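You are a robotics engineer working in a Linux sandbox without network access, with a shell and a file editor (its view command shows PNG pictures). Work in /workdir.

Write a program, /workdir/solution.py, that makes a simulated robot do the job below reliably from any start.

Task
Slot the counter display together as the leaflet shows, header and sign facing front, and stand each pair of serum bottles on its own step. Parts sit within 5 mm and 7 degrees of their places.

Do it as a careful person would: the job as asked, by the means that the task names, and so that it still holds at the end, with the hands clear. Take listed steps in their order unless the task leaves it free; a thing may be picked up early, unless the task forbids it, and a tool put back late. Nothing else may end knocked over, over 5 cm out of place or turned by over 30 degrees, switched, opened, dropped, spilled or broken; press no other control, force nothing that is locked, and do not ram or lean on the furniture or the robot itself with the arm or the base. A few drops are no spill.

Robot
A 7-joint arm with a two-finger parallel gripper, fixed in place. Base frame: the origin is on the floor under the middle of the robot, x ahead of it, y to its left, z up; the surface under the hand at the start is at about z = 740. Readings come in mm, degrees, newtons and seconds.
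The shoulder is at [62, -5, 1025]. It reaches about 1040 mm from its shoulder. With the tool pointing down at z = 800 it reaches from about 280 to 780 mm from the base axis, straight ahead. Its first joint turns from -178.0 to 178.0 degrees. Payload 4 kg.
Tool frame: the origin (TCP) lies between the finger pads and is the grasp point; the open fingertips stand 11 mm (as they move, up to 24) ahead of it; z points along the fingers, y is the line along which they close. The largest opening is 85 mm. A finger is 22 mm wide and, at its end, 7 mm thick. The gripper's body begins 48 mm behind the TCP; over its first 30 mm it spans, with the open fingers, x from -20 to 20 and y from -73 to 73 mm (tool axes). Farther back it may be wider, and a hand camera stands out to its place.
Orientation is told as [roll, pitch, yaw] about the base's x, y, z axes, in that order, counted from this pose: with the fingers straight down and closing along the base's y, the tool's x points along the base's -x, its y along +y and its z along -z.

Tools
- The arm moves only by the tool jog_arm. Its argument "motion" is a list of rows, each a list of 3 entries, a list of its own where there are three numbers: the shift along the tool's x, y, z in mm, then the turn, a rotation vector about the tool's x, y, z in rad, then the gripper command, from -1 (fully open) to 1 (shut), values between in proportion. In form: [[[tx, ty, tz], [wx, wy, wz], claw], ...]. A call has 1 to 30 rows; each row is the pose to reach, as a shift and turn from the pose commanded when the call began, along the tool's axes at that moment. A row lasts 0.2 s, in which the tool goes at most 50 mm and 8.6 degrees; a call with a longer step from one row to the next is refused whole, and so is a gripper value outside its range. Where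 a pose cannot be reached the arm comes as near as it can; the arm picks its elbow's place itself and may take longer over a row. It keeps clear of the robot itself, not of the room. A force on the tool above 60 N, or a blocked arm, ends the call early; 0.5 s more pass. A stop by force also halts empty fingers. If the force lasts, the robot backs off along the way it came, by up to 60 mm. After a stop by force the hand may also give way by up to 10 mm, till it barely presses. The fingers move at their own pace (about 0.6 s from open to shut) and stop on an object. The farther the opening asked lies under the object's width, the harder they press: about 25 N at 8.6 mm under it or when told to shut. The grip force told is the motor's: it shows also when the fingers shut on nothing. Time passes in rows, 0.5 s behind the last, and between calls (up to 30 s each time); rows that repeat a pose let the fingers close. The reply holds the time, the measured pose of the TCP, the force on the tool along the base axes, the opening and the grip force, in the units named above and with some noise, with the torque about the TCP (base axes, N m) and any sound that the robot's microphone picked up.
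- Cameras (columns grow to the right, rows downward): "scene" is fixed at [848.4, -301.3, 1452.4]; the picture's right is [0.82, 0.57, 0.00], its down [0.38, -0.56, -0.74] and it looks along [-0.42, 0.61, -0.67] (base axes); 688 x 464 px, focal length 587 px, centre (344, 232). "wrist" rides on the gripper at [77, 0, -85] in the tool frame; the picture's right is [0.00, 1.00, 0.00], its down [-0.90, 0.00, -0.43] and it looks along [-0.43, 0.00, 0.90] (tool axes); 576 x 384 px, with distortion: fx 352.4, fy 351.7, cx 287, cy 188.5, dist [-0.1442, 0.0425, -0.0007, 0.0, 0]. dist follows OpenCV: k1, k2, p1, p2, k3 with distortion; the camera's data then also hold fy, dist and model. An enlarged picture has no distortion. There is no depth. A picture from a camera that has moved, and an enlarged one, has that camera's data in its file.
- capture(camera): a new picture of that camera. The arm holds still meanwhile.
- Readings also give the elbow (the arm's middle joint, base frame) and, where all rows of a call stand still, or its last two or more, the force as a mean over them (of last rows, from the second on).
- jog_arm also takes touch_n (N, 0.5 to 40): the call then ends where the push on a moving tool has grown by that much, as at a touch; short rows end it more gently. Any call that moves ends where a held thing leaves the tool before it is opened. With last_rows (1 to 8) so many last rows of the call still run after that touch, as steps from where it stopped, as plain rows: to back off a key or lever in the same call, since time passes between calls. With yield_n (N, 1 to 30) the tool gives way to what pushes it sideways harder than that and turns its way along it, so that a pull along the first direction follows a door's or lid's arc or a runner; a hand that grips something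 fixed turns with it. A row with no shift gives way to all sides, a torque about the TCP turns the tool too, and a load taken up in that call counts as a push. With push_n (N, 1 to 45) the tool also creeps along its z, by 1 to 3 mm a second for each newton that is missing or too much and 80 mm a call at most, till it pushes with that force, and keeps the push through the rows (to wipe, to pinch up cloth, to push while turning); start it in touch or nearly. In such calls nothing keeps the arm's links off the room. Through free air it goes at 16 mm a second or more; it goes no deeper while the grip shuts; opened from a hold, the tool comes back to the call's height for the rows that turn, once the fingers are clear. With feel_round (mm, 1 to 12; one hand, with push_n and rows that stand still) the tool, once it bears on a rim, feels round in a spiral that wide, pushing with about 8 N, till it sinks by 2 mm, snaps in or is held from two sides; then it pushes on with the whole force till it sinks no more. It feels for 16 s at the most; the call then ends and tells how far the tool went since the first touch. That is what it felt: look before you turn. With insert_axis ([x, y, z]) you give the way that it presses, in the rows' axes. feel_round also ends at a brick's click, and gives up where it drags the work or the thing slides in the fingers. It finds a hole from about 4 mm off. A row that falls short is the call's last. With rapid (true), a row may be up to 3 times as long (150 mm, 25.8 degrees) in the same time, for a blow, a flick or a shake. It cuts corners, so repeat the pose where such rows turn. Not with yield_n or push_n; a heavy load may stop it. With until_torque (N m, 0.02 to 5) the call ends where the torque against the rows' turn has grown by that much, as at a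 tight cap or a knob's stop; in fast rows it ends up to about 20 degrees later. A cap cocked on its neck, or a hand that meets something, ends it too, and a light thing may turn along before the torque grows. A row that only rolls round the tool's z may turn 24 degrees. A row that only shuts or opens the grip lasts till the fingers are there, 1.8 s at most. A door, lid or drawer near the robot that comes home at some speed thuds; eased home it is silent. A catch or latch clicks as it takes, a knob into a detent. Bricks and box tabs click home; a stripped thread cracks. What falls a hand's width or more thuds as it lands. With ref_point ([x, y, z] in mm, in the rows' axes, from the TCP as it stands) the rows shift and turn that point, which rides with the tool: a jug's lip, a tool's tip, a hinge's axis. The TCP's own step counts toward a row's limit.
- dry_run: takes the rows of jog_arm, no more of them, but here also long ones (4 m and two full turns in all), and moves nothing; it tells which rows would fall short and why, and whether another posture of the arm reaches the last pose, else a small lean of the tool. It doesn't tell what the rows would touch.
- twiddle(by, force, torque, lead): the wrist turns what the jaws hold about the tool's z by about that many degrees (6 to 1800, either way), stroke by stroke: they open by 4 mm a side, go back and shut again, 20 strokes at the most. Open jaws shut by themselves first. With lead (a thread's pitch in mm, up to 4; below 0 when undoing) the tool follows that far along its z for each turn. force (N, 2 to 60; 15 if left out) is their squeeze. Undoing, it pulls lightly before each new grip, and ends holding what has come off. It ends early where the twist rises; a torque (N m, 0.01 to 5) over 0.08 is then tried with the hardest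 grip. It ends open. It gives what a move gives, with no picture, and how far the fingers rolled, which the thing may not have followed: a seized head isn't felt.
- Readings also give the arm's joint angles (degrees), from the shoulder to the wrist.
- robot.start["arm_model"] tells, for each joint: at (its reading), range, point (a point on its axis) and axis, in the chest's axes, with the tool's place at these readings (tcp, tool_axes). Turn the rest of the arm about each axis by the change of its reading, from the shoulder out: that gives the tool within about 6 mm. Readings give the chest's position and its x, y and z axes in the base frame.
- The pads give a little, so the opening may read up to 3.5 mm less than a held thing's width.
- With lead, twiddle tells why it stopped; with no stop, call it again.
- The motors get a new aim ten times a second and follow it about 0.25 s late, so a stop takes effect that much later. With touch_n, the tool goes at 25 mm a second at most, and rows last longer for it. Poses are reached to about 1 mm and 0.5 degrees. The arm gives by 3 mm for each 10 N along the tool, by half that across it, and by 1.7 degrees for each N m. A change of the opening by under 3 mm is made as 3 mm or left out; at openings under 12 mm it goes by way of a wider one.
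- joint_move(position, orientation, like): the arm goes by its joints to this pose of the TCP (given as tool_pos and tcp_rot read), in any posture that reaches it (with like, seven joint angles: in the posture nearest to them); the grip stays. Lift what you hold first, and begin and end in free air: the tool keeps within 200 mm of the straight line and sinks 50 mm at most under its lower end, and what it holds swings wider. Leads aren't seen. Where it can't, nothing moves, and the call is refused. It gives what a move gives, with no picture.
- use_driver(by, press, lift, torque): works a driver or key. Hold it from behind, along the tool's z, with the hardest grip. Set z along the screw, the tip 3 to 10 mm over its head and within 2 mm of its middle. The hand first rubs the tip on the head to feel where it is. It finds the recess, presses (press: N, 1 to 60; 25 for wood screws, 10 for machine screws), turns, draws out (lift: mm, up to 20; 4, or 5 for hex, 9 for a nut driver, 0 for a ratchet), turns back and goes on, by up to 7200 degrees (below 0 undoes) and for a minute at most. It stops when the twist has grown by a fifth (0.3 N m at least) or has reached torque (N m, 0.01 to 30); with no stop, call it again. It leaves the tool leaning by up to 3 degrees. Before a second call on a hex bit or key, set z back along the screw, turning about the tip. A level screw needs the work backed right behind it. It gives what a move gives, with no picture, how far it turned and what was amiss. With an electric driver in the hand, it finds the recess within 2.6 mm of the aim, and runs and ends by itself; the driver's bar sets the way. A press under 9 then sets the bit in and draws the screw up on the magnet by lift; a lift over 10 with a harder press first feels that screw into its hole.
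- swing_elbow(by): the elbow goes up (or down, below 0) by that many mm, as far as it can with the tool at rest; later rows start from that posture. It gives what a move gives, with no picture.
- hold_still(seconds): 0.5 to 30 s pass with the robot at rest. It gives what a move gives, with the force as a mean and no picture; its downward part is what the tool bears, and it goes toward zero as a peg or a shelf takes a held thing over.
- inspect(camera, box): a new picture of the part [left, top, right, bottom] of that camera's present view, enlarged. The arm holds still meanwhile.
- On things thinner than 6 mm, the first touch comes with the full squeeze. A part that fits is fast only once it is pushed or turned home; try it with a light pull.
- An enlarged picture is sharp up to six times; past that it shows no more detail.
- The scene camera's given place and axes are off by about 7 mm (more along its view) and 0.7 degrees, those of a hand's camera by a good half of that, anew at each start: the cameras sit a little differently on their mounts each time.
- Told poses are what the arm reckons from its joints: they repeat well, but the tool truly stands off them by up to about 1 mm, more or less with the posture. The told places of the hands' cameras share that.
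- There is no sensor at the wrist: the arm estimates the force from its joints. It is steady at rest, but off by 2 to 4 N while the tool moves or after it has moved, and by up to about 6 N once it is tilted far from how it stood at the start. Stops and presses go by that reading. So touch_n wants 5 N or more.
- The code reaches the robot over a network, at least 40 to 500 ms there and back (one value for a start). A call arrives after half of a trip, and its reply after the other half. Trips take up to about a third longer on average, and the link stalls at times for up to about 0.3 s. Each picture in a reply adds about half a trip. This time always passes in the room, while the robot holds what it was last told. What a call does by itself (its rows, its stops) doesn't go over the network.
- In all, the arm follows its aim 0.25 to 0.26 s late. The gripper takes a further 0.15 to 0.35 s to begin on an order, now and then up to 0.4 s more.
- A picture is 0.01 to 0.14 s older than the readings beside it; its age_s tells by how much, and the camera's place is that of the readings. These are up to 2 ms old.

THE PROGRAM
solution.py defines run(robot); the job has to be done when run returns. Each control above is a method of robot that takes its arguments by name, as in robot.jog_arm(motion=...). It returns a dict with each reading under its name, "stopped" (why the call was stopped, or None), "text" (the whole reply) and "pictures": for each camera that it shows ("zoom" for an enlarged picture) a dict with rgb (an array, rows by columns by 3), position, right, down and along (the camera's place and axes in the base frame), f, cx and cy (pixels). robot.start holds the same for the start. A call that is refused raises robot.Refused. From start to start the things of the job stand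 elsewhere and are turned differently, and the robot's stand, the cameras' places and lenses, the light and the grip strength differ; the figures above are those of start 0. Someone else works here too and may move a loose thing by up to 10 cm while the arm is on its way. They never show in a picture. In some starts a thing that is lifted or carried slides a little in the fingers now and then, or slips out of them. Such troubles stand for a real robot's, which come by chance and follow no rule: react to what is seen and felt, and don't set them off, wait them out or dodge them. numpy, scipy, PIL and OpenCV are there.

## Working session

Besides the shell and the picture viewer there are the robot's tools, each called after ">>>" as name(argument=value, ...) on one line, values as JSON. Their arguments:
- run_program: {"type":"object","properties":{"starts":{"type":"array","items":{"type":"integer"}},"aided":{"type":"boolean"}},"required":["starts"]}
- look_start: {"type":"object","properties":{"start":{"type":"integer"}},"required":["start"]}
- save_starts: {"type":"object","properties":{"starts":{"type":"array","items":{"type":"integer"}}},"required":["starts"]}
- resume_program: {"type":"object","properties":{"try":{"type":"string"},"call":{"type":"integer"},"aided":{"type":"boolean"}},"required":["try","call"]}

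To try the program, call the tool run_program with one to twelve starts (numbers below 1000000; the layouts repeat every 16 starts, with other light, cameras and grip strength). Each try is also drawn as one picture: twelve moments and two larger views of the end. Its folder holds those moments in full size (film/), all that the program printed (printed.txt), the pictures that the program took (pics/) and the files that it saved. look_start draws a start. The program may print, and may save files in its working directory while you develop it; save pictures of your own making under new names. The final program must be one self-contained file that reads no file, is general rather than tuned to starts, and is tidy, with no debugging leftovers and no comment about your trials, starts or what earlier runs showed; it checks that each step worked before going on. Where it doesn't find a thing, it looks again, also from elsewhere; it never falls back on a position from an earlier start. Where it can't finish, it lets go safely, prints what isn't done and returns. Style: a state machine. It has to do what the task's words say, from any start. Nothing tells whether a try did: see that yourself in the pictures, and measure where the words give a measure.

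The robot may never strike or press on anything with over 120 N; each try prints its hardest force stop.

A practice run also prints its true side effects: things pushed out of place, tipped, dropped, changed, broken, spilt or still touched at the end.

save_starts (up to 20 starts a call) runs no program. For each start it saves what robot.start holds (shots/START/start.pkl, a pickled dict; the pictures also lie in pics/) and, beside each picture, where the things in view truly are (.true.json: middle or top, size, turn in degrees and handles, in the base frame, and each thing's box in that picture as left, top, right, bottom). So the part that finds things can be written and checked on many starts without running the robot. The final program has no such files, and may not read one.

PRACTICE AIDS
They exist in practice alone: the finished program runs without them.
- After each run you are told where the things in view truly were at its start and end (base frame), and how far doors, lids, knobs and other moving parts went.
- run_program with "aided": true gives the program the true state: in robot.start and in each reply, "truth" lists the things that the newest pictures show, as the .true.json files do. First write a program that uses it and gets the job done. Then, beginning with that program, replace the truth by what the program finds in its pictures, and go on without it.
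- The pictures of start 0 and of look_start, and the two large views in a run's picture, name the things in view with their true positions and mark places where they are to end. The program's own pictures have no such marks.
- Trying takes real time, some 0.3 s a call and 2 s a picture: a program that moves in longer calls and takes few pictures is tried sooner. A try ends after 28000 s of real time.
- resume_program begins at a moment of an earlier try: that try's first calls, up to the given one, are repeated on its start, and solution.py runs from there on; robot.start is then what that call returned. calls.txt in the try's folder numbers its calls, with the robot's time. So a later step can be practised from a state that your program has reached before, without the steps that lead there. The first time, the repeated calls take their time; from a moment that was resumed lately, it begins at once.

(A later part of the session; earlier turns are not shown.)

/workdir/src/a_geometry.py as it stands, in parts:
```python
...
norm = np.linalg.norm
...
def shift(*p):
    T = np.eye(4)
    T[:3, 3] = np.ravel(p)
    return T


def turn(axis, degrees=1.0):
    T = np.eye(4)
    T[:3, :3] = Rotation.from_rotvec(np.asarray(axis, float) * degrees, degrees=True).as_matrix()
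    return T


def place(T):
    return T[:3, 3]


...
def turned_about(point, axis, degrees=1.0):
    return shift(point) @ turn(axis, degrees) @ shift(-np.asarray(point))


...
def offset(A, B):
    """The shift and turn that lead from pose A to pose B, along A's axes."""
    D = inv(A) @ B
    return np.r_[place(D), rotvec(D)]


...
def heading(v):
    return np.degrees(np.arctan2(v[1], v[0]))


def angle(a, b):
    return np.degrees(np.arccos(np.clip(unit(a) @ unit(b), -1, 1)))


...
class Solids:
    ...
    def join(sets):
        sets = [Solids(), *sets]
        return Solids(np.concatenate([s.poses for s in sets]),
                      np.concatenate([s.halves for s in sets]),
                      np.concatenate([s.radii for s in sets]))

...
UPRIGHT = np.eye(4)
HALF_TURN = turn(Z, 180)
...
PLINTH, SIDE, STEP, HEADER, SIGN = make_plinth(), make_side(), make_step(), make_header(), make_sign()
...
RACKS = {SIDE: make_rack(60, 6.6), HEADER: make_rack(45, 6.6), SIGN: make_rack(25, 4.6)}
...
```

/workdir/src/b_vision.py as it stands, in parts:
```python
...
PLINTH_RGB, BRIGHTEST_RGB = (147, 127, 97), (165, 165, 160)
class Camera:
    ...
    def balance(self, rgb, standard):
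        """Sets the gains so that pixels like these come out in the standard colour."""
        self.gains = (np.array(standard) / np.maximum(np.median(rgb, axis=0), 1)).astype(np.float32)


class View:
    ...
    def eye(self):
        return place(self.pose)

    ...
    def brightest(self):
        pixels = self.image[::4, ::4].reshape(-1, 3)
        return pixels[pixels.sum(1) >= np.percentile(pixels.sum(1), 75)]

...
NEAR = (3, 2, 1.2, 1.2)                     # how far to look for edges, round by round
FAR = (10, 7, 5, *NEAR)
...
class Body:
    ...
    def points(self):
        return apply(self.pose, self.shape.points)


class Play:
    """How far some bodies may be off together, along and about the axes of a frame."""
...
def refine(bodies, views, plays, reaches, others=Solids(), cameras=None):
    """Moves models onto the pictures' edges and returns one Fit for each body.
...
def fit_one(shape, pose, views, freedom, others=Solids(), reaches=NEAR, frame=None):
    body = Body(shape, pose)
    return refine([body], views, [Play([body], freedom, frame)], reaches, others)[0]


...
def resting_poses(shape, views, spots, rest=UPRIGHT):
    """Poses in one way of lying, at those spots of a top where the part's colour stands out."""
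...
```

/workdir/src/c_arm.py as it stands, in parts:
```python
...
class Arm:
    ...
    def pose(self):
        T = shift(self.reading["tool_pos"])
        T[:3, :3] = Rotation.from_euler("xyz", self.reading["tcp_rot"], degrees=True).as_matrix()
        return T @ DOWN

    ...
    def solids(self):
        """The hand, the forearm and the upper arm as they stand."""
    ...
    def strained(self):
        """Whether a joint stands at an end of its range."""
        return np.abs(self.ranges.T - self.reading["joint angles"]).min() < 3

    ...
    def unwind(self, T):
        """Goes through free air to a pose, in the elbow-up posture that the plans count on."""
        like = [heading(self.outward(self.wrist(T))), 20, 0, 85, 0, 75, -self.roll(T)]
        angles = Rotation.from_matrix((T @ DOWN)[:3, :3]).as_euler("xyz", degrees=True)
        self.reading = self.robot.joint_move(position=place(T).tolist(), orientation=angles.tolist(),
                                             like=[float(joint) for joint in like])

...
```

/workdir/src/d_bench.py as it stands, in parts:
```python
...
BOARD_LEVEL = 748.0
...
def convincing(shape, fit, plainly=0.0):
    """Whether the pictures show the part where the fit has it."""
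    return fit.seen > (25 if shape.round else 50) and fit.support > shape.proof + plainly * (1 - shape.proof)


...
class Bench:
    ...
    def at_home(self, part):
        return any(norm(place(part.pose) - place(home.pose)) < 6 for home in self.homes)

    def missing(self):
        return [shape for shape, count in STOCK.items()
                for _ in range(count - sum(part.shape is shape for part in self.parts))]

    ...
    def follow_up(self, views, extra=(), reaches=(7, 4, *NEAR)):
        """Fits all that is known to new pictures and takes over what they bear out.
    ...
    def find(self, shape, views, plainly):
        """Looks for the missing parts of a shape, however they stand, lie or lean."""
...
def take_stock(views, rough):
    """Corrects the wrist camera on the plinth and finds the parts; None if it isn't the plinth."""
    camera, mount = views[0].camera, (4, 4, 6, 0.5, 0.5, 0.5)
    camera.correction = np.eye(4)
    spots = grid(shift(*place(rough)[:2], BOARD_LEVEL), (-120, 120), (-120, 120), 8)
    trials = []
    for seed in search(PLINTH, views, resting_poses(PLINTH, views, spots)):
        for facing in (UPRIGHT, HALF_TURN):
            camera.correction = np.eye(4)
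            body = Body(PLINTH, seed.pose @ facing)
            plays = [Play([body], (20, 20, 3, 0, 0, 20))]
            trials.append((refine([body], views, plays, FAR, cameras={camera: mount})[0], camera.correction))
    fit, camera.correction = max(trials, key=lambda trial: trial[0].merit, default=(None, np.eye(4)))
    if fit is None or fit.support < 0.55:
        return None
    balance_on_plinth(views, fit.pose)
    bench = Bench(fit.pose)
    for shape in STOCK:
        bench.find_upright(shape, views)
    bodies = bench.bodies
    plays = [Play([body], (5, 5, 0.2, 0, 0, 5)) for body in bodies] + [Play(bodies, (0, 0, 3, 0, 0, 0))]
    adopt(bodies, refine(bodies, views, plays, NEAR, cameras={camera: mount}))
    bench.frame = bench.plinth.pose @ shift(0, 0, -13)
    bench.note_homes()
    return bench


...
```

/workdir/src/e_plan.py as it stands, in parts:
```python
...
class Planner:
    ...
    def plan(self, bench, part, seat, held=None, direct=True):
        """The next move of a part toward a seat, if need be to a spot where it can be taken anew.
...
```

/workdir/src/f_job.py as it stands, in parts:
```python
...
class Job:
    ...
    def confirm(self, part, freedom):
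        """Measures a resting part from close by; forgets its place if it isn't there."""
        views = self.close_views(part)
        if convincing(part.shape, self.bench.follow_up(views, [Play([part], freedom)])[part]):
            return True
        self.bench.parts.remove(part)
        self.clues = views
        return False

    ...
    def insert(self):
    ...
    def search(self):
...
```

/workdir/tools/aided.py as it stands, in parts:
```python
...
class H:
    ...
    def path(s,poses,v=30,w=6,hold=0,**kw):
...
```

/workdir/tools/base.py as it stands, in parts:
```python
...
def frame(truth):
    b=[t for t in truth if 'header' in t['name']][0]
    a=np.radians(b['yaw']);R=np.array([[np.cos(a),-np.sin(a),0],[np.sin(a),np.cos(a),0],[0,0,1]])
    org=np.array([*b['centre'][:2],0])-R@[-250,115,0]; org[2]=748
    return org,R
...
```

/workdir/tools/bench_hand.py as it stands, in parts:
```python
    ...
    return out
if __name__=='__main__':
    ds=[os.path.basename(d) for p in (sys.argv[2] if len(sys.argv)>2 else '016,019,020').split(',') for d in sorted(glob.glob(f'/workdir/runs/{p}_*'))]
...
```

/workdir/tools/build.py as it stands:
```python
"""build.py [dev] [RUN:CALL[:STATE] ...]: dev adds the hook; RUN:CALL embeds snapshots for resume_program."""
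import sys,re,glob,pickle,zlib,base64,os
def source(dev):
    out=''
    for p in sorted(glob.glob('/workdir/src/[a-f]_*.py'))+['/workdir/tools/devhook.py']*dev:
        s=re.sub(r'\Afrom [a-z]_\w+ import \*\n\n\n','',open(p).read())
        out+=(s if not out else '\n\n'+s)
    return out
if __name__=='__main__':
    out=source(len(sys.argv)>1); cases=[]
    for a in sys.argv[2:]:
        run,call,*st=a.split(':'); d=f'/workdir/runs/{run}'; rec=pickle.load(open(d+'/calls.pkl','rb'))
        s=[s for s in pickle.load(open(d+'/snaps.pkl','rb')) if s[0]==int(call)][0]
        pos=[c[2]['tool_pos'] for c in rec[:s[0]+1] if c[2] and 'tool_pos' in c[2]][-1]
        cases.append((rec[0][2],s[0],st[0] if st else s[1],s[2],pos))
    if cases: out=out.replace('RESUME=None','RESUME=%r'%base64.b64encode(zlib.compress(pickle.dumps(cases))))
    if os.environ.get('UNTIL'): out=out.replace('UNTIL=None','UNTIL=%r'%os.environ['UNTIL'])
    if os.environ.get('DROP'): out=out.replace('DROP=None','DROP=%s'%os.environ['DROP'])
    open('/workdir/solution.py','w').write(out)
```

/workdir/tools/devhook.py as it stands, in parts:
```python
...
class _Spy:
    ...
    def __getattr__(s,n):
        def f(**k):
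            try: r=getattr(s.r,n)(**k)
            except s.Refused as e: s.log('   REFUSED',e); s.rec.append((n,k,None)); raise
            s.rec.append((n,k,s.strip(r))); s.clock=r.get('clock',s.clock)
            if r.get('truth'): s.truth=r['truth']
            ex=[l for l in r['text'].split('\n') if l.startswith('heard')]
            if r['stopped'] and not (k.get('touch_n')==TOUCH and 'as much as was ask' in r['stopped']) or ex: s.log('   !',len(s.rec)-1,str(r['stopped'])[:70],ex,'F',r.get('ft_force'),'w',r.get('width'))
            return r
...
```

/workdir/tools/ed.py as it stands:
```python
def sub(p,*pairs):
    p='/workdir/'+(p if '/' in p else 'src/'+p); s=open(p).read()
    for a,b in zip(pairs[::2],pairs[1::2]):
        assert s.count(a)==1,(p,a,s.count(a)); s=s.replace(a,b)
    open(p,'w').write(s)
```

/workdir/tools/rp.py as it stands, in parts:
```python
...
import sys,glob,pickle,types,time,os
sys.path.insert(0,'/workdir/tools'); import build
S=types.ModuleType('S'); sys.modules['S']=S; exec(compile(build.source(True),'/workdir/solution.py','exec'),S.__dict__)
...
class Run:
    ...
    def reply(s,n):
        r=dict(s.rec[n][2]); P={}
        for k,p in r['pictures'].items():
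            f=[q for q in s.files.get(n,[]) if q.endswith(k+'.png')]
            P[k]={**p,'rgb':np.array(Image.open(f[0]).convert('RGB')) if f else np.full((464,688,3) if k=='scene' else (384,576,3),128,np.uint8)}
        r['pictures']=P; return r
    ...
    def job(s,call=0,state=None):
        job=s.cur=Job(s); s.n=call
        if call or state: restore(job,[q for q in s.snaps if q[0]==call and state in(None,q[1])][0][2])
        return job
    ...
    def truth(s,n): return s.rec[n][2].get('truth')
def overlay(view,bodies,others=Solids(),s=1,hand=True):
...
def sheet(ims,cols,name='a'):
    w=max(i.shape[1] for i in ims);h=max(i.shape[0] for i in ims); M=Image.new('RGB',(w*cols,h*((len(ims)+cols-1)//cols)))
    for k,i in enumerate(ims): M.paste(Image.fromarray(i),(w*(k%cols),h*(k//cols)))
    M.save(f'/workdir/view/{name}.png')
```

```bash
cd /workdir; cat > tools/bench_survey.py <<'E'
"""Errors of take_stock over recorded surveys."""
import sys; sys.path.insert(0,'/workdir/tools')
from rp import *
from multiprocessing import Pool
R45=turn(Z,45)[:3,:3]
def one(name):
    r=Run(name); job=r.job()
    end=[q[0] for q in r.snaps if q[1]=='choose'][0]
    def view(n):
        job.arm.reading=r.reply(max(k for k in range(n+1) if r.rec[k][0] in('jog_arm','start','joint_move'))); return job.eyes.view(r.reply(n)['pictures']['wrist'],'wrist')
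    views=[view(n) for n in range(1,end+1) if r.rec[n][0]=='capture' and 'wrist' in r.rec[n][2]['pictures']]
    camera=views[0].camera; camera.balance(views[0].brightest(), BRIGHTEST_RGB)
    T=[t for n in range(end+1) for t in (r.truth(n) or [])]
    t0=time.time(); b=take_stock(views,shift(*[t for t in T if 'plinth' in t['name']][0]['centre']))
    E=np.array([R45@min([place(p.pose)-t['centre'] for t in T if p.shape.name.split()[-1] in t['name']],key=norm) for p in b.bodies])
    return f"{name} miss {len(b.missing())} yaw {heading(b.frame[:3,0]):.1f} mean {E.mean(0)} spread {np.abs(E-E.mean(0)).max():.1f} cam {offset(np.eye(4),camera.correction)} {time.time()-t0:.0f}s"
if __name__=='__main__':
    print('\n'.join(Pool(2).map(one,[os.path.basename(d) for p in sys.argv[1].split(',') for d in sorted(glob.glob(f'/workdir/runs/{p}*'))],1)))
E
python tools/bench_survey.py 029
PYTHONPATH=tools python - <<'E'
from ed import sub
sub('src/d_bench.py','''    trials = []
    for seed in search(PLINTH, views, resting_poses(PLINTH, views, spots)):
        for facing in (UPRIGHT, HALF_TURN):
            camera.correction = np.eye(4)
            body = Body(PLINTH, seed.pose @ facing)
            plays = [Play([body], (20, 20, 3, 0, 0, 20))]
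            trials.append((refine([body], views, plays, FAR, cameras={camera: mount})[0], camera.correction))
    fit, camera.correction = max(trials, key=lambda trial: trial[0].merit, default=(None, np.eye(4)))
    if fit is None or fit.support < 0.55:
        return None
''','''    seeds = [(fit, np.eye(4)) for fit in search(PLINTH, views, resting_poses(PLINTH, views, spots))]
    for _ in range(3):
        trials = []
        for (seed, camera.correction), facing in product(seeds, (UPRIGHT, HALF_TURN)):
            body = Body(PLINTH, shift(*place(seed.pose)[:2], BOARD_LEVEL + 13) @ turn(Z, heading(seed.pose[:3, 0])) @ facing)
            plays = [Play([body], (20, 20, 3, 0, 0, 20))]
            trials.append((refine([body], views, plays, (14, *FAR), cameras={camera: mount})[0], camera.correction))
        seeds = sorted(trials, key=lambda trial: -trial[0].merit)[:1]
    if not seeds or seeds[0][0].support < 0.55:
        return None
    fit, camera.correction = seeds[0]
''')
E
python tools/bench_survey.py 029
```

```text
029_start200 miss 0 yaw -44.9 mean [ 0.4  -1.24 -0.18] spread 1.4 cam [-3.66 -1.3   9.67 -0.22  0.23  0.31] 22s
029_start201 miss 0 yaw -45.0 mean [ 0.91  0.26 -1.77] spread 1.3 cam [-1.14  6.6   1.52  0.32 -0.1   0.16] 23s
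029_start202 miss 0 yaw -45.0 mean [ 0.62 -1.   -1.27] spread 1.0 cam [ 1.63  0.8   2.53 -0.1   0.18  0.36] 19s
029_start203 miss 8 yaw 135.1 mean [-1.38  1.03 -0.85] spread 0.9 cam [ -3.5    5.39 -11.22  -0.52  -0.21  -0.17] 21s
029_start204 miss 0 yaw -45.0 mean [ 0.5  -0.6  -2.26] spread 1.4 cam [ 2.67 -0.01  4.63 -0.35 -0.12 -0.15] 16s
029_start205 miss 0 yaw -45.0 mean [ 0.03  0.65 -1.35] spread 1.5 cam [ 1.26 -4.31  3.07  0.   -0.04  0.35] 18s
029_start206 miss 0 yaw -44.9 mean [-0.9   0.97 -1.5 ] spread 1.1 cam [-2.8  -1.22 -2.64 -0.45  0.05 -0.24] 16s
029_start207 miss 0 yaw -44.9 mean [-0.31 -0.92 -1.55] spread 1.2 cam [-0.44 -2.3   3.29  0.03  0.18 -0.03] 18s
029_start208 miss 0 yaw -44.9 mean [ 1.04  0.44 -0.7 ] spread 1.2 cam [ -0.95  -5.84 -10.03   0.12  -0.06  -0.4 ] 17s
029_start209 miss 0 yaw -45.0 mean [-0.43 -1.49 -0.46] spread 0.8 cam [-0.19  2.4  -4.35 -0.22  0.09  0.04] 21s
029_start210 miss 0 yaw -45.0 mean [-0.73  0.16 -2.28] spread 1.0 cam [ 5.16 -5.05  5.7   0.15  0.1  -0.12] 17s
029_start211 miss 0 yaw -45.0 mean [ 1.68 -0.76 -1.3 ] spread 1.2 cam [ 1.75 -0.71 -9.44  0.03 -0.27  0.16] 22s
029_start200 miss 0 yaw -44.9 mean [ 0.41 -1.24 -0.19] spread 1.4 cam [-3.68 -1.31  9.68 -0.22  0.23  0.31] 24s
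029_start201 miss 0 yaw -45.0 mean [ 0.9   0.26 -1.79] spread 1.0 cam [-1.26  6.65  1.49  0.33 -0.08  0.16] 24s
029_start202 miss 0 yaw -45.0 mean [ 0.59 -1.01 -1.24] spread 0.9 cam [ 1.42  0.81  2.48 -0.1   0.2   0.36] 22s
029_start203 miss 0 yaw -44.9 mean [-1.41  0.77 -1.61] spread 1.2 cam [ -3.46   5.42 -11.33  -0.51  -0.22  -0.18] 22s
029_start204 miss 0 yaw -45.0 mean [ 0.47 -0.57 -2.29] spread 1.3 cam [ 2.46 -0.09  4.74 -0.36 -0.09 -0.14] 18s
029_start205 miss 0 yaw -45.0 mean [-0.06  0.61 -1.31] spread 1.1 cam [ 1.13 -4.28  2.88  0.   -0.02  0.34] 21s
029_start206 miss 0 yaw -44.9 mean [-0.9   0.97 -1.5 ] spread 1.1 cam [-2.8  -1.22 -2.62 -0.45  0.05 -0.25] 17s
029_start207 miss 0 yaw -44.9 mean [-0.32 -0.92 -1.56] spread 1.1 cam [-0.51 -2.3   3.31  0.03  0.19 -0.03] 19s
029_start208 miss 0 yaw -44.9 mean [ 1.02  0.45 -0.71] spread 1.3 cam [ -1.18  -5.89 -10.03   0.11  -0.03  -0.4 ] 17s
029_start209 miss 0 yaw -45.0 mean [-0.42 -1.49 -0.47] spread 0.8 cam [-0.12  2.41 -4.36 -0.22  0.08  0.04] 25s
029_start210 miss 0 yaw -45.0 mean [-0.75  0.16 -2.29] spread 1.0 cam [ 4.91 -5.07  5.68  0.15  0.14 -0.12] 18s
029_start211 miss 0 yaw -45.0 mean [ 1.71 -0.79 -1.29] spread 1.1 cam [ 1.85 -0.69 -9.49  0.02 -0.28  0.16] 21s
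```

```bash
cd /workdir; sed -n '/^165 /,/^2[7-9][0-9] .*choose/p' runs/029_start202/log.txt | cut -c1-200 | head -24; cat > /tmp/a.py <<'E'
import sys; sys.path.insert(0,'tools')
from rp import *
r=Run('029_start202')
for n in range(216,254):
    k,a,rep=r.rec[n]
    if rep and 'tool_pos' in rep: print(n,k,np.round(rep['tool_pos'],1),np.round(rep['tcp_rot']),np.round(rep['joint angles']),rep['width'],rep['ft_force'],str(rep['stopped'])[:30], len(a.get('motion',[])),[ (np.round(t['centre']),t['tilt']) for t in rep.get('truth',[]) if 'header' in t['name']], rep['text'][rep['text'].find('short'):][:80] if 'short' in rep['text'] else '')
E
python /tmp/a.py
```

```text
165 318s choose>approach top step cost 11.6 to '' lean 13.75 0.0 tilt 10 10 w44 at(249.6 -90.6 16.2)t0
165 326s approach>grasp  fit 740/0.97 err(0.6 -1.6 -0.5) tilt 0/0
169 339s grasp>lift w 46.8
178 344s aim>insert slip(-2.1 0.4 9.8 -0.3 0.8 0.3) fit 764/0.61 err(0.6 0.9 -2.6) tilt 1/13 | base fit 91/1.00 err(2.0 -0.4 -0.5) tilt 0/0
180 353s insert>release stops [] left 0.9 F(-3.2 -0.3 5.2) probes 7
187 357s verify>choose misfit(-0.8 2.3 -0.1) 0.8 fit 867/0.97 err(0.8 -1.0 -0.6) tilt 0/0
189 357s choose>approach top step cost 5.7 to 'top step' lean 0.0 9.75 tilt 0 0 w44
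189 362s approach>grasp  fit 1060/0.99 err(1.2 -1.4 -0.3) tilt 0/0
193 374s grasp>lift w 44.0
202 379s aim>insert slip(0.8 1.0 -0.0 0.1 -0.0 0.0) fit 718/0.92 err(1.4 -1.1 -0.4) tilt 10/10 | base fit 2037/0.97 err(1.5 -0.5 -0.6) tilt 0/0
204 390s insert>release stops [] left 0.4 F(-1.2 -0.9 7.6) probes 7
211 394s verify>choose misfit(0.1 -0.9 1.5) 1.0 fit 998/0.98 err(0.9 -0.8 -0.2) tilt 1/0
213 394s choose>approach header cost 10.8 to '' lean 8.25 0.0 tilt 10 10 w6 at(-160.0 -85.6 51.8)t0
213 406s approach>grasp  fit 2588/0.86 err(1.5 -1.2 -1.0) tilt 0/0
217 418s grasp>lift w 5.9
224 420s lift>EXC 
225 425s recover>carry 
228 434s aim>insert slip(-1.4 1.0 1.5 0.1 0.7 -0.2) fit 826/0.91 err(1.5 -0.8 -1.3) tilt 1/0 | base fit 918/0.89 err(1.0 -0.8 -0.5) tilt 0/0
230 442s insert>release stops [] left 0.5 F(-1.0 -2.3 5.2) probes 7
237 446s verify>choose misfit(-4.9 3.8 11.5) 4.0 fit 1055/0.77 err(-5.7 -7.0 9.6) tilt 4/3
239 446s choose>approach header cost 5.7 to 'header' lean 0.0 15.5 tilt 6 5 w6
239 454s approach>grasp  fit 948/0.84 err(-2.6 -4.7 5.1) tilt 3/3
243 465s grasp>lift w 5.9
252 472s aim>insert slip(4.7 1.2 6.8 0.1 0.1 -0.1) fit 1263/0.89 err(1.2 -0.7 -0.7) tilt 16/16 | base fit 3184/0.96 err(0.7 -0.4 -0.9) tilt 0/0
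218 jog_arm [500.7 624.2 866.3] [ -8. -10. 136.] [ 50.  72.  -4.  15.  -5.  84. -95.] 33.9 [0.3, -0.7, 1.8] None 1 [(array([503., 645., 801.]), 0)] 
219 jog_arm [499.5 632.  830.3] [ -8. -10. 136.] [ 51.  75.  -4.  16.  -5.  80. -95.] 33.9 [-0.1, -1.3, 2.5] None 4 [(array([503., 645., 801.]), 0)] 
220 jog_arm [499.6 631.9 830.4] [ -8. -10. 136.] [ 51.  75.  -4.  15.  -5.  81. -96.] 33.9 [1.3, -1.7, 2.5] None 1 [(array([503., 645., 800.]), 0)] 
221 jog_arm [499.5 631.8 830.4] [ -8. -10. 137.] [ 51.  74.  -4.  18.  -5.  79. -95.] 33.9 [1.1, -0.9, 1.0] None 1 [(array([503., 645., 801.]), 0)] 
222 jog_arm [498.9 632.1 830.1] [ -8. -10. 136.] [ 51.  75.  -4.  16.  -5.  80. -95.] 33.9 [0.5, -1.3, 1.1] None 1 [(array([503., 645., 801.]), 0)] 
223 jog_arm [499.  633.  826.5] [ -8. -10. 136.] [ 51.  75.  -4.  16.  -5.  80. -95.] 33.9 [0.7, -1.4, 0.4] None 1 [(array([501., 643., 801.]), 3)] 
224 jog_arm [497.7 631.9 828.9] [ -8. -10. 136.] [ 51.  75.  -4.  16.  -6.  80. -95.] 5.9 [-0.2, 1.2, 2.3] None 4 [(array([496., 638., 802.]), 7)] 
225 jog_arm [496.2 630.9 829.9] [ -8. -10. 136.] [ 51.  74.  -4.  18.  -5.  80. -96.] 5.9 [-0.5, 2.6, -7.4] None 3 [(array([495., 637., 803.]), 7)] 
226 jog_arm [498.  631.8 838.7] [ -9. -10. 136.] [ 51.  72.  -4.  20.  -5.  78. -96.] 5.9 [1.1, -1.9, 2.9] None 3 [(array([497., 638., 812.]), 9)] 
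227 jog_arm [498.6 632.5 869.8] [ -9. -10. 136.] [ 51.  73.  -4.  12.  -5.  85. -97.] 5.9 [0.8, -0.2, 1.3] None 3 [(array([498., 639., 843.]), 9)] 
228 jog_arm [457.8 470.1 862.3] [   0.  -10. -135.] [ 46.  60. -12.  43.   9.  87.  -9.] 5.9 [1.3, -1.3, 1.1] None 18 [(array([454., 467., 835.]), 0)] 
231 jog_arm [456.5 469.5 842.8] [   0.  -10. -135.] [ 46.  61. -12.  45.   9.  85.  -8.] 5.9 [-0.3, 0.6, 1.7] None 2 [(array([453., 466., 816.]), 0)] 
232 jog_arm [456.8 470.1 844. ] [   0.  -11. -135.] [ 46.  62. -11.  42.   9.  87.  -9.] 5.9 [-0.3, -0.8, -0.6] None 1 [(array([453., 466., 817.]), 1)] 
233 jog_arm [456.5 469.6 844. ] [  -0.  -11. -135.] [ 46.  62. -12.  44.   9.  86.  -8.] 5.9 [-0.1, -1.8, -0.8] None 1 [(array([453., 466., 817.]), 0)] 
234 jog_arm [456.5 470.  842.9] [   0.  -10. -135.] [ 46.  61. -11.  44.   9.  85.  -9.] 5.9 [-0.1, 0.1, -0.1] None 1 [(array([453., 466., 816.]), 0)] 
235 jog_arm [457.6 470.8 828.1] [   0.  -10. -135.] [ 46.  63. -11.  44.   9.  84.  -9.] 5.9 [-1.0, -2.3, 5.2] None 4 [(array([454., 467., 801.]), 0)] 
236 jog_arm [457.5 470.7 827.9] [   0.  -10. -135.] [ 46.  63. -11.  44.   9.  84.  -9.] 44.0 [0.6, -1.3, 0.6] None 4 [(array([456., 465., 801.]), 3)] 
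237 jog_arm [463.  477.1 874. ] [   0.  -11. -135.] [ 46.  63. -11.  36.   9.  93.  -8.] 44.0 [-0.1, -0.2, -1.1] None 4 [(array([456., 465., 801.]), 3)] 
240 jog_arm [463.  477.  874.1] [   0.  -11. -135.] [ 46.  63. -11.  36.   9.  93.  -8.] 33.9 [0.0, -0.1, -0.5] None 4 [(array([456., 465., 801.]), 3)] 
241 jog_arm [447.1 456.1 889.4] [  -4.    4. -136.] [ 41.  44. -14.  71.   7.  60.  -9.] 33.9 [-1.3, -0.8, 0.8] None 6 [(array([456., 465., 801.]), 3)] 
244 jog_arm [450.1 456.8 873.2] [  -3.    5. -135.] [ 41.  46. -14.  72.   8.  58.  -9.] 33.9 [-0.2, -0.7, 0.8] None 1 [(array([456., 465., 801.]), 3)] 
245 jog_arm [449.8 460.8 837. ] [  -3.    5. -136.] [ 42.  48. -13.  74.   8.  54. -10.] 33.9 [-0.4, -0.8, 0.4] None 3 [(array([456., 465., 801.]), 3)] 
246 jog_arm [450.8 460.4 837.5] [  -3.    5. -136.] [ 42.  48. -13.  74.   8.  54. -10.] 33.9 [-0.9, -0.6, -0.6] None 1 [(array([456., 465., 801.]), 3)] 
247 jog_arm [449.3 460.7 838.2] [  -3.    6. -136.] [ 42.  48. -13.  75.   9.  52. -10.] 33.9 [0.5, -0.7, -0.7] None 1 [(array([456., 465., 801.]), 3)] 
248 jog_arm [451.  460.8 836.8] [  -3.    5. -135.] [ 41.  48. -13.  74.   8.  54.  -9.] 33.9 [0.0, -1.0, -0.5] None 1 [(array([456., 465., 801.]), 3)] 
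249 jog_arm [449.6 460.6 833.7] [  -3.    5. -136.] [ 42.  48. -13.  74.   8.  53. -10.] 33.9 [-0.2, -0.5, 1.5] None 1 [(array([456., 465., 801.]), 3)] 
250 jog_arm [451.1 459.7 834.2] [  -3.    5. -135.] [ 42.  48. -12.  74.   9.  53. -10.] 5.9 [1.3, -1.9, 1.1] None 4 [(array([455., 466., 801.]), 2)] 
251 jog_arm [448.8 462.  850.6] [  -4.    5. -136.] [ 41.  47. -13.  74.   8.  55. -10.] 5.9 [-0.4, 1.0, -0.3] None 3 [(array([452., 468., 817.]), 3)] 
252 jog_arm [674.5 461.1 984.2] [-16.   5. 134.] [ 39.  63.   6.  15.  -2.  86. -82.] 5.9 [0.0, -0.8, 0.5] None 23 [(array([686., 463., 952.]), 16)] 
```

```bash
cd /workdir; cat > tools/bench_rest.py <<'E'
"""Errors of confirm (relative to the plinth's error) over recorded approach and verify states."""
import sys; sys.path.insert(0,'/workdir/tools')
from rp import *
from multiprocessing import Pool
R45=turn(Z,45)[:3,:3]
def one(d):
    r=Run(d); out=[]
    for call,st,_ in r.snaps:
        if st not in('verify','approach'): continue
        c=[n for n in range(call+1,min(call+8,len(r.rec))) if r.rec[n][0]=='capture']
        if not c or r.rec[c[0]+1][0]!='inspect': continue
        job=r.job(call,st); part=job.plan.part; b=job.bench
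        if st=='approach' and b.at_home(part) and call%3: continue
        if sys.argv[1] not in part.shape.name: continue
        T=r.truth(c[0]+1) or []; prior=part.pose
        tr=min([t for t in T if part.shape.name.split()[-1] in t['name']],key=lambda t:norm(t['centre']-place(prior)),default=None)
        pl=[t for n in range(max(call-40,0),c[0]+2) if r.rec[n][2] for t in r.truth(n) or [] if 'plinth' in t['name']]
        if tr is None or not pl or norm(tr['centre']-place(prior))>30: continue
        views=[r.view(job,c[0]),r.view(job,c[0]+1)]; job.close_views=lambda p:views
        tilt = 1.5 if part.shape in RACKS else 0.3
        ok=job.confirm(part,(3,3,3,4,4,2) if st=='verify' else (5, 5, 0.7, tilt, tilt, 4) if b.at_home(part) else (5, 5, 2, 2, 2, 4))
        base=place(b.plinth.pose)-pl[-1]['centre']
        out.append((d,call,st+' '+part.shape.name.split()[-1],R45@(place(prior)-tr['centre']-base),R45@(place(part.pose)-tr['centre']-base),angle(part.pose[:3,2],Z)-tr['tilt'],ok))
    return out
if __name__=='__main__':
    ds=[os.path.basename(d) for p in sys.argv[2].split(',') for d in sorted(glob.glob(f'/workdir/runs/{p}_*'))]
    rows=sum(Pool(2).map(one,ds,1),[])
    for nm in sorted({r[2] for r in rows}):
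        E=np.array([r[4] for r in rows if r[2]==nm]); mad=lambda A:1.48*np.median(abs(A-np.median(A,0)),0)
        print(nm.ljust(16),len(E),'med',np.median(E,0),'sd',mad(E))
        for r in rows:
            if r[2]==nm and (norm(r[4]-np.median(E,0))>3 or abs(r[5])>2.5 or not r[6]): print('     ',r[0],r[1],'prior',r[3],'fit',r[4],'%.0f'%r[5],r[6])
E
time python tools/bench_rest.py "" 020,029 | cut -c1-140
PYTHONPATH=tools python - <<'E'
from ed import sub
sub('src/f_job.py','''        if convincing(part.shape, self.bench.follow_up(views, [Play([part], freedom)])[part]):
''','''        others = self.bench.solids([part])
        fits = [fit_one(part.shape, part.pose, views, freedom, others, reaches) for reaches in (NEAR, FAR[2:], FAR)]
        part.pose = max(fits, key=lambda fit: fit.merit).pose
        if convincing(part.shape, self.bench.follow_up(views, [Play([part], freedom, reach=2)])[part]):
''')
E
time python tools/bench_rest.py "" 020,029 | cut -c1-140
```

```text
approach bottle  22 med [-0.15  0.23 -1.16] sd [0.78 0.37 0.33]
approach header  3 med [0.22 0.18 0.14] sd [0.78 0.64 0.87]
      029_start202 239 prior [-6.58 -5.6  10.5 ] fit [-3.49 -3.34  5.94] 0 True
approach side    5 med [0.1  0.02 0.21] sd [0.31 0.64 0.39]
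approach sign    5 med [ 0.3   0.37 -0.53] sd [0.23 0.3  0.58]
approach step    29 med [ 0.52 -0.03  0.08] sd [0.59 0.65 0.53]
verify bottle    78 med [ 0.08 -0.56 -0.92] sd [0.46 0.81 0.22]
verify header    16 med [-0.11 -0.33  0.56] sd [0.49 0.8  0.54]
      029_start202 237 prior [-2.84 -1.38 -1.3 ] fit [-6.64 -6.26 10.22] 1 True
verify side      36 med [0.02 0.32 0.78] sd [0.47 0.55 0.3 ]
verify sign      14 med [-0.22  0.08  0.18] sd [0.56 0.35 0.32]
verify step      60 med [0.17 0.   0.46] sd [0.48 0.45 0.13]
approach bottle  22 med [-0.13  0.24 -1.18] sd [0.76 0.38 0.33]
approach header  3 med [ 0.12  0.02 -0.22] sd [1.54 0.8  0.61]
      029_start202 239 prior [-6.57 -5.58 10.56] fit [-3.36 -3.11  5.62] 0 True
approach side    5 med [0.1  0.02 0.61] sd [0.24 0.52 0.67]
approach sign    5 med [ 0.28  0.3  -0.69] sd [0.21 0.18 0.24]
approach step    29 med [ 0.52 -0.03  0.07] sd [0.58 0.64 0.52]
verify bottle    78 med [ 0.09 -0.55 -0.94] sd [0.47 0.78 0.2 ]
verify header    16 med [-0.1  -0.33  0.53] sd [0.46 0.8  0.53]
      029_start202 237 prior [-2.95 -1.25 -1.18] fit [-6.88 -6.47 10.75] 1 True
verify side      36 med [0.04 0.32 0.79] sd [0.45 0.48 0.24]
verify sign      14 med [-0.22  0.08  0.21] sd [0.52 0.33 0.31]
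verify step      60 med [0.16 0.   0.46] sd [0.47 0.44 0.13]
real	3m1.023s
user	5m58.939s
sys	0m0.540s

real	2m42.718s
user	5m22.136s
sys	0m0.477s
```

```bash
cd /workdir; cat > /tmp/a.py <<'E'
import sys; sys.path.insert(0,'tools')
from rp import *
r=Run('029_start202'); job=r.job(237,'verify'); part=job.plan.part
vs=[r.view(job,238),r.view(job,239)]; o=job.bench.solids([part])
t=[t for t in r.truth(239) if 'header' in t['name']][0]; print(t['centre'],place(part.pose))
ims=[overlay(v,[part],o) for v in vs]
for re in (NEAR,FAR[2:],FAR):
    f=fit_one(part.shape,part.pose,vs,(3,3,3,4,4,2),o,re); print(place(f.pose),f.seen,f.support)
ims+=[overlay(v,[Body(HEADER,f.pose)],o) for v in vs]
sheet(ims,2)
E
python /tmp/a.py
```

```text
[456.0, 465.0, 801.0] [453.18 464.89 799.1 ]
[453.49 463.98 798.71] 920.3401363540272 0.5784296807596799
[453.47 463.99 798.76] 1541.2645083377115 0.4804442331316286
[446.51 463.63 810.68] 1050.9390565583858 0.7768928613727389
```

View /workdir/view/a.png

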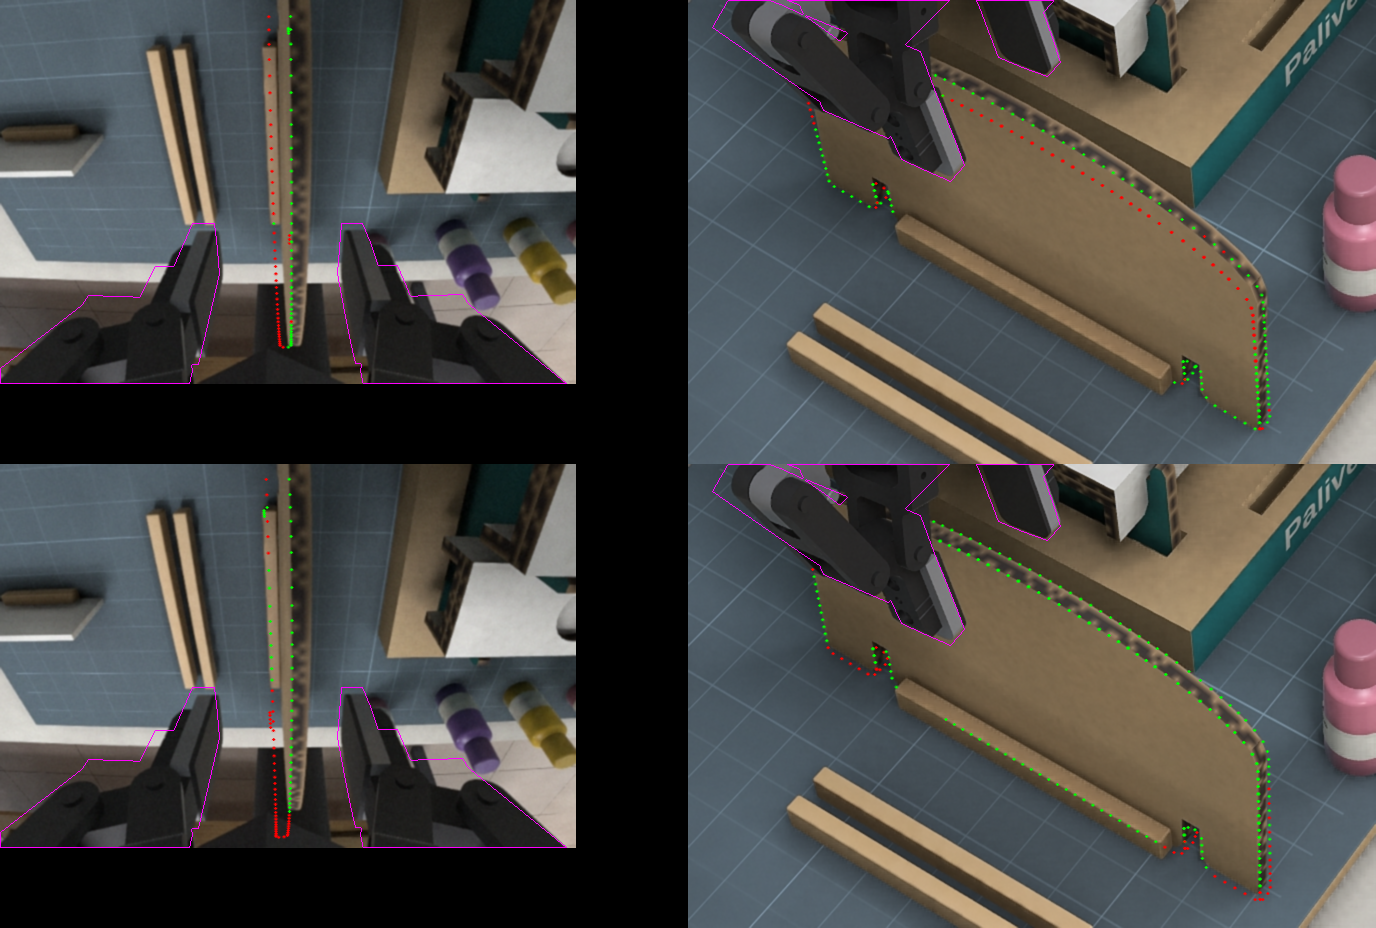

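```bash
cd /workdir; PYTHONPATH=tools python - <<'E'
from ed import sub
sub('src/f_job.py','''        others = self.bench.solids([part])
        fits = [fit_one(part.shape, part.pose, views, freedom, others, reaches) for reaches in (NEAR, FAR[2:], FAR)]
''','''        starts = [(part.pose, FAR[1:])]
        if part.shape in RACKS:
            foot, along = part.points[part.points[:, 2].argmin()], np.cross(part.pose[:3, :3] @ part.shape.normal, Z)
            starts += [(turned_about(foot, along, lean) @ part.pose, NEAR) for lean in (-3, 0, 3)]
        others = self.bench.solids([part])
        fits = [fit_one(part.shape, pose, views, freedom, others, reaches) for pose, reaches in starts]
''')
E
time python tools/bench_rest.py "" 020,029 | cut -c1-140
```

```text
approach bottle  22 med [-0.12  0.25 -1.18] sd [0.75 0.38 0.33]
approach header  3 med [ 0.12  0.02 -0.22] sd [1.54 0.8  0.61]
      029_start202 239 prior [-6.57 -5.58 10.56] fit [-3.35 -3.1   5.61] 0 True
approach side    5 med [0.1  0.02 0.61] sd [0.24 0.52 0.67]
approach sign    5 med [ 0.28  0.3  -0.69] sd [0.2  0.17 0.3 ]
approach step    29 med [ 0.52 -0.03  0.07] sd [0.59 0.64 0.52]
verify bottle    78 med [ 0.09 -0.56 -0.93] sd [0.46 0.78 0.2 ]
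verify header    16 med [-0.02 -0.19  0.41] sd [0.46 0.68 0.49]
verify side      36 med [0.04 0.22 0.81] sd [0.45 0.53 0.25]
verify sign      14 med [-0.23  0.08  0.21] sd [0.5  0.33 0.31]
verify step      60 med [0.16 0.   0.46] sd [0.47 0.44 0.13]
real	2m46.169s
user	5m26.340s
sys	0m0.506s
```

```bash
cd /workdir; DROP="(7,{'header':1})" UNTIL=bottle python tools/build.py dev
```

```text
(no output)
```

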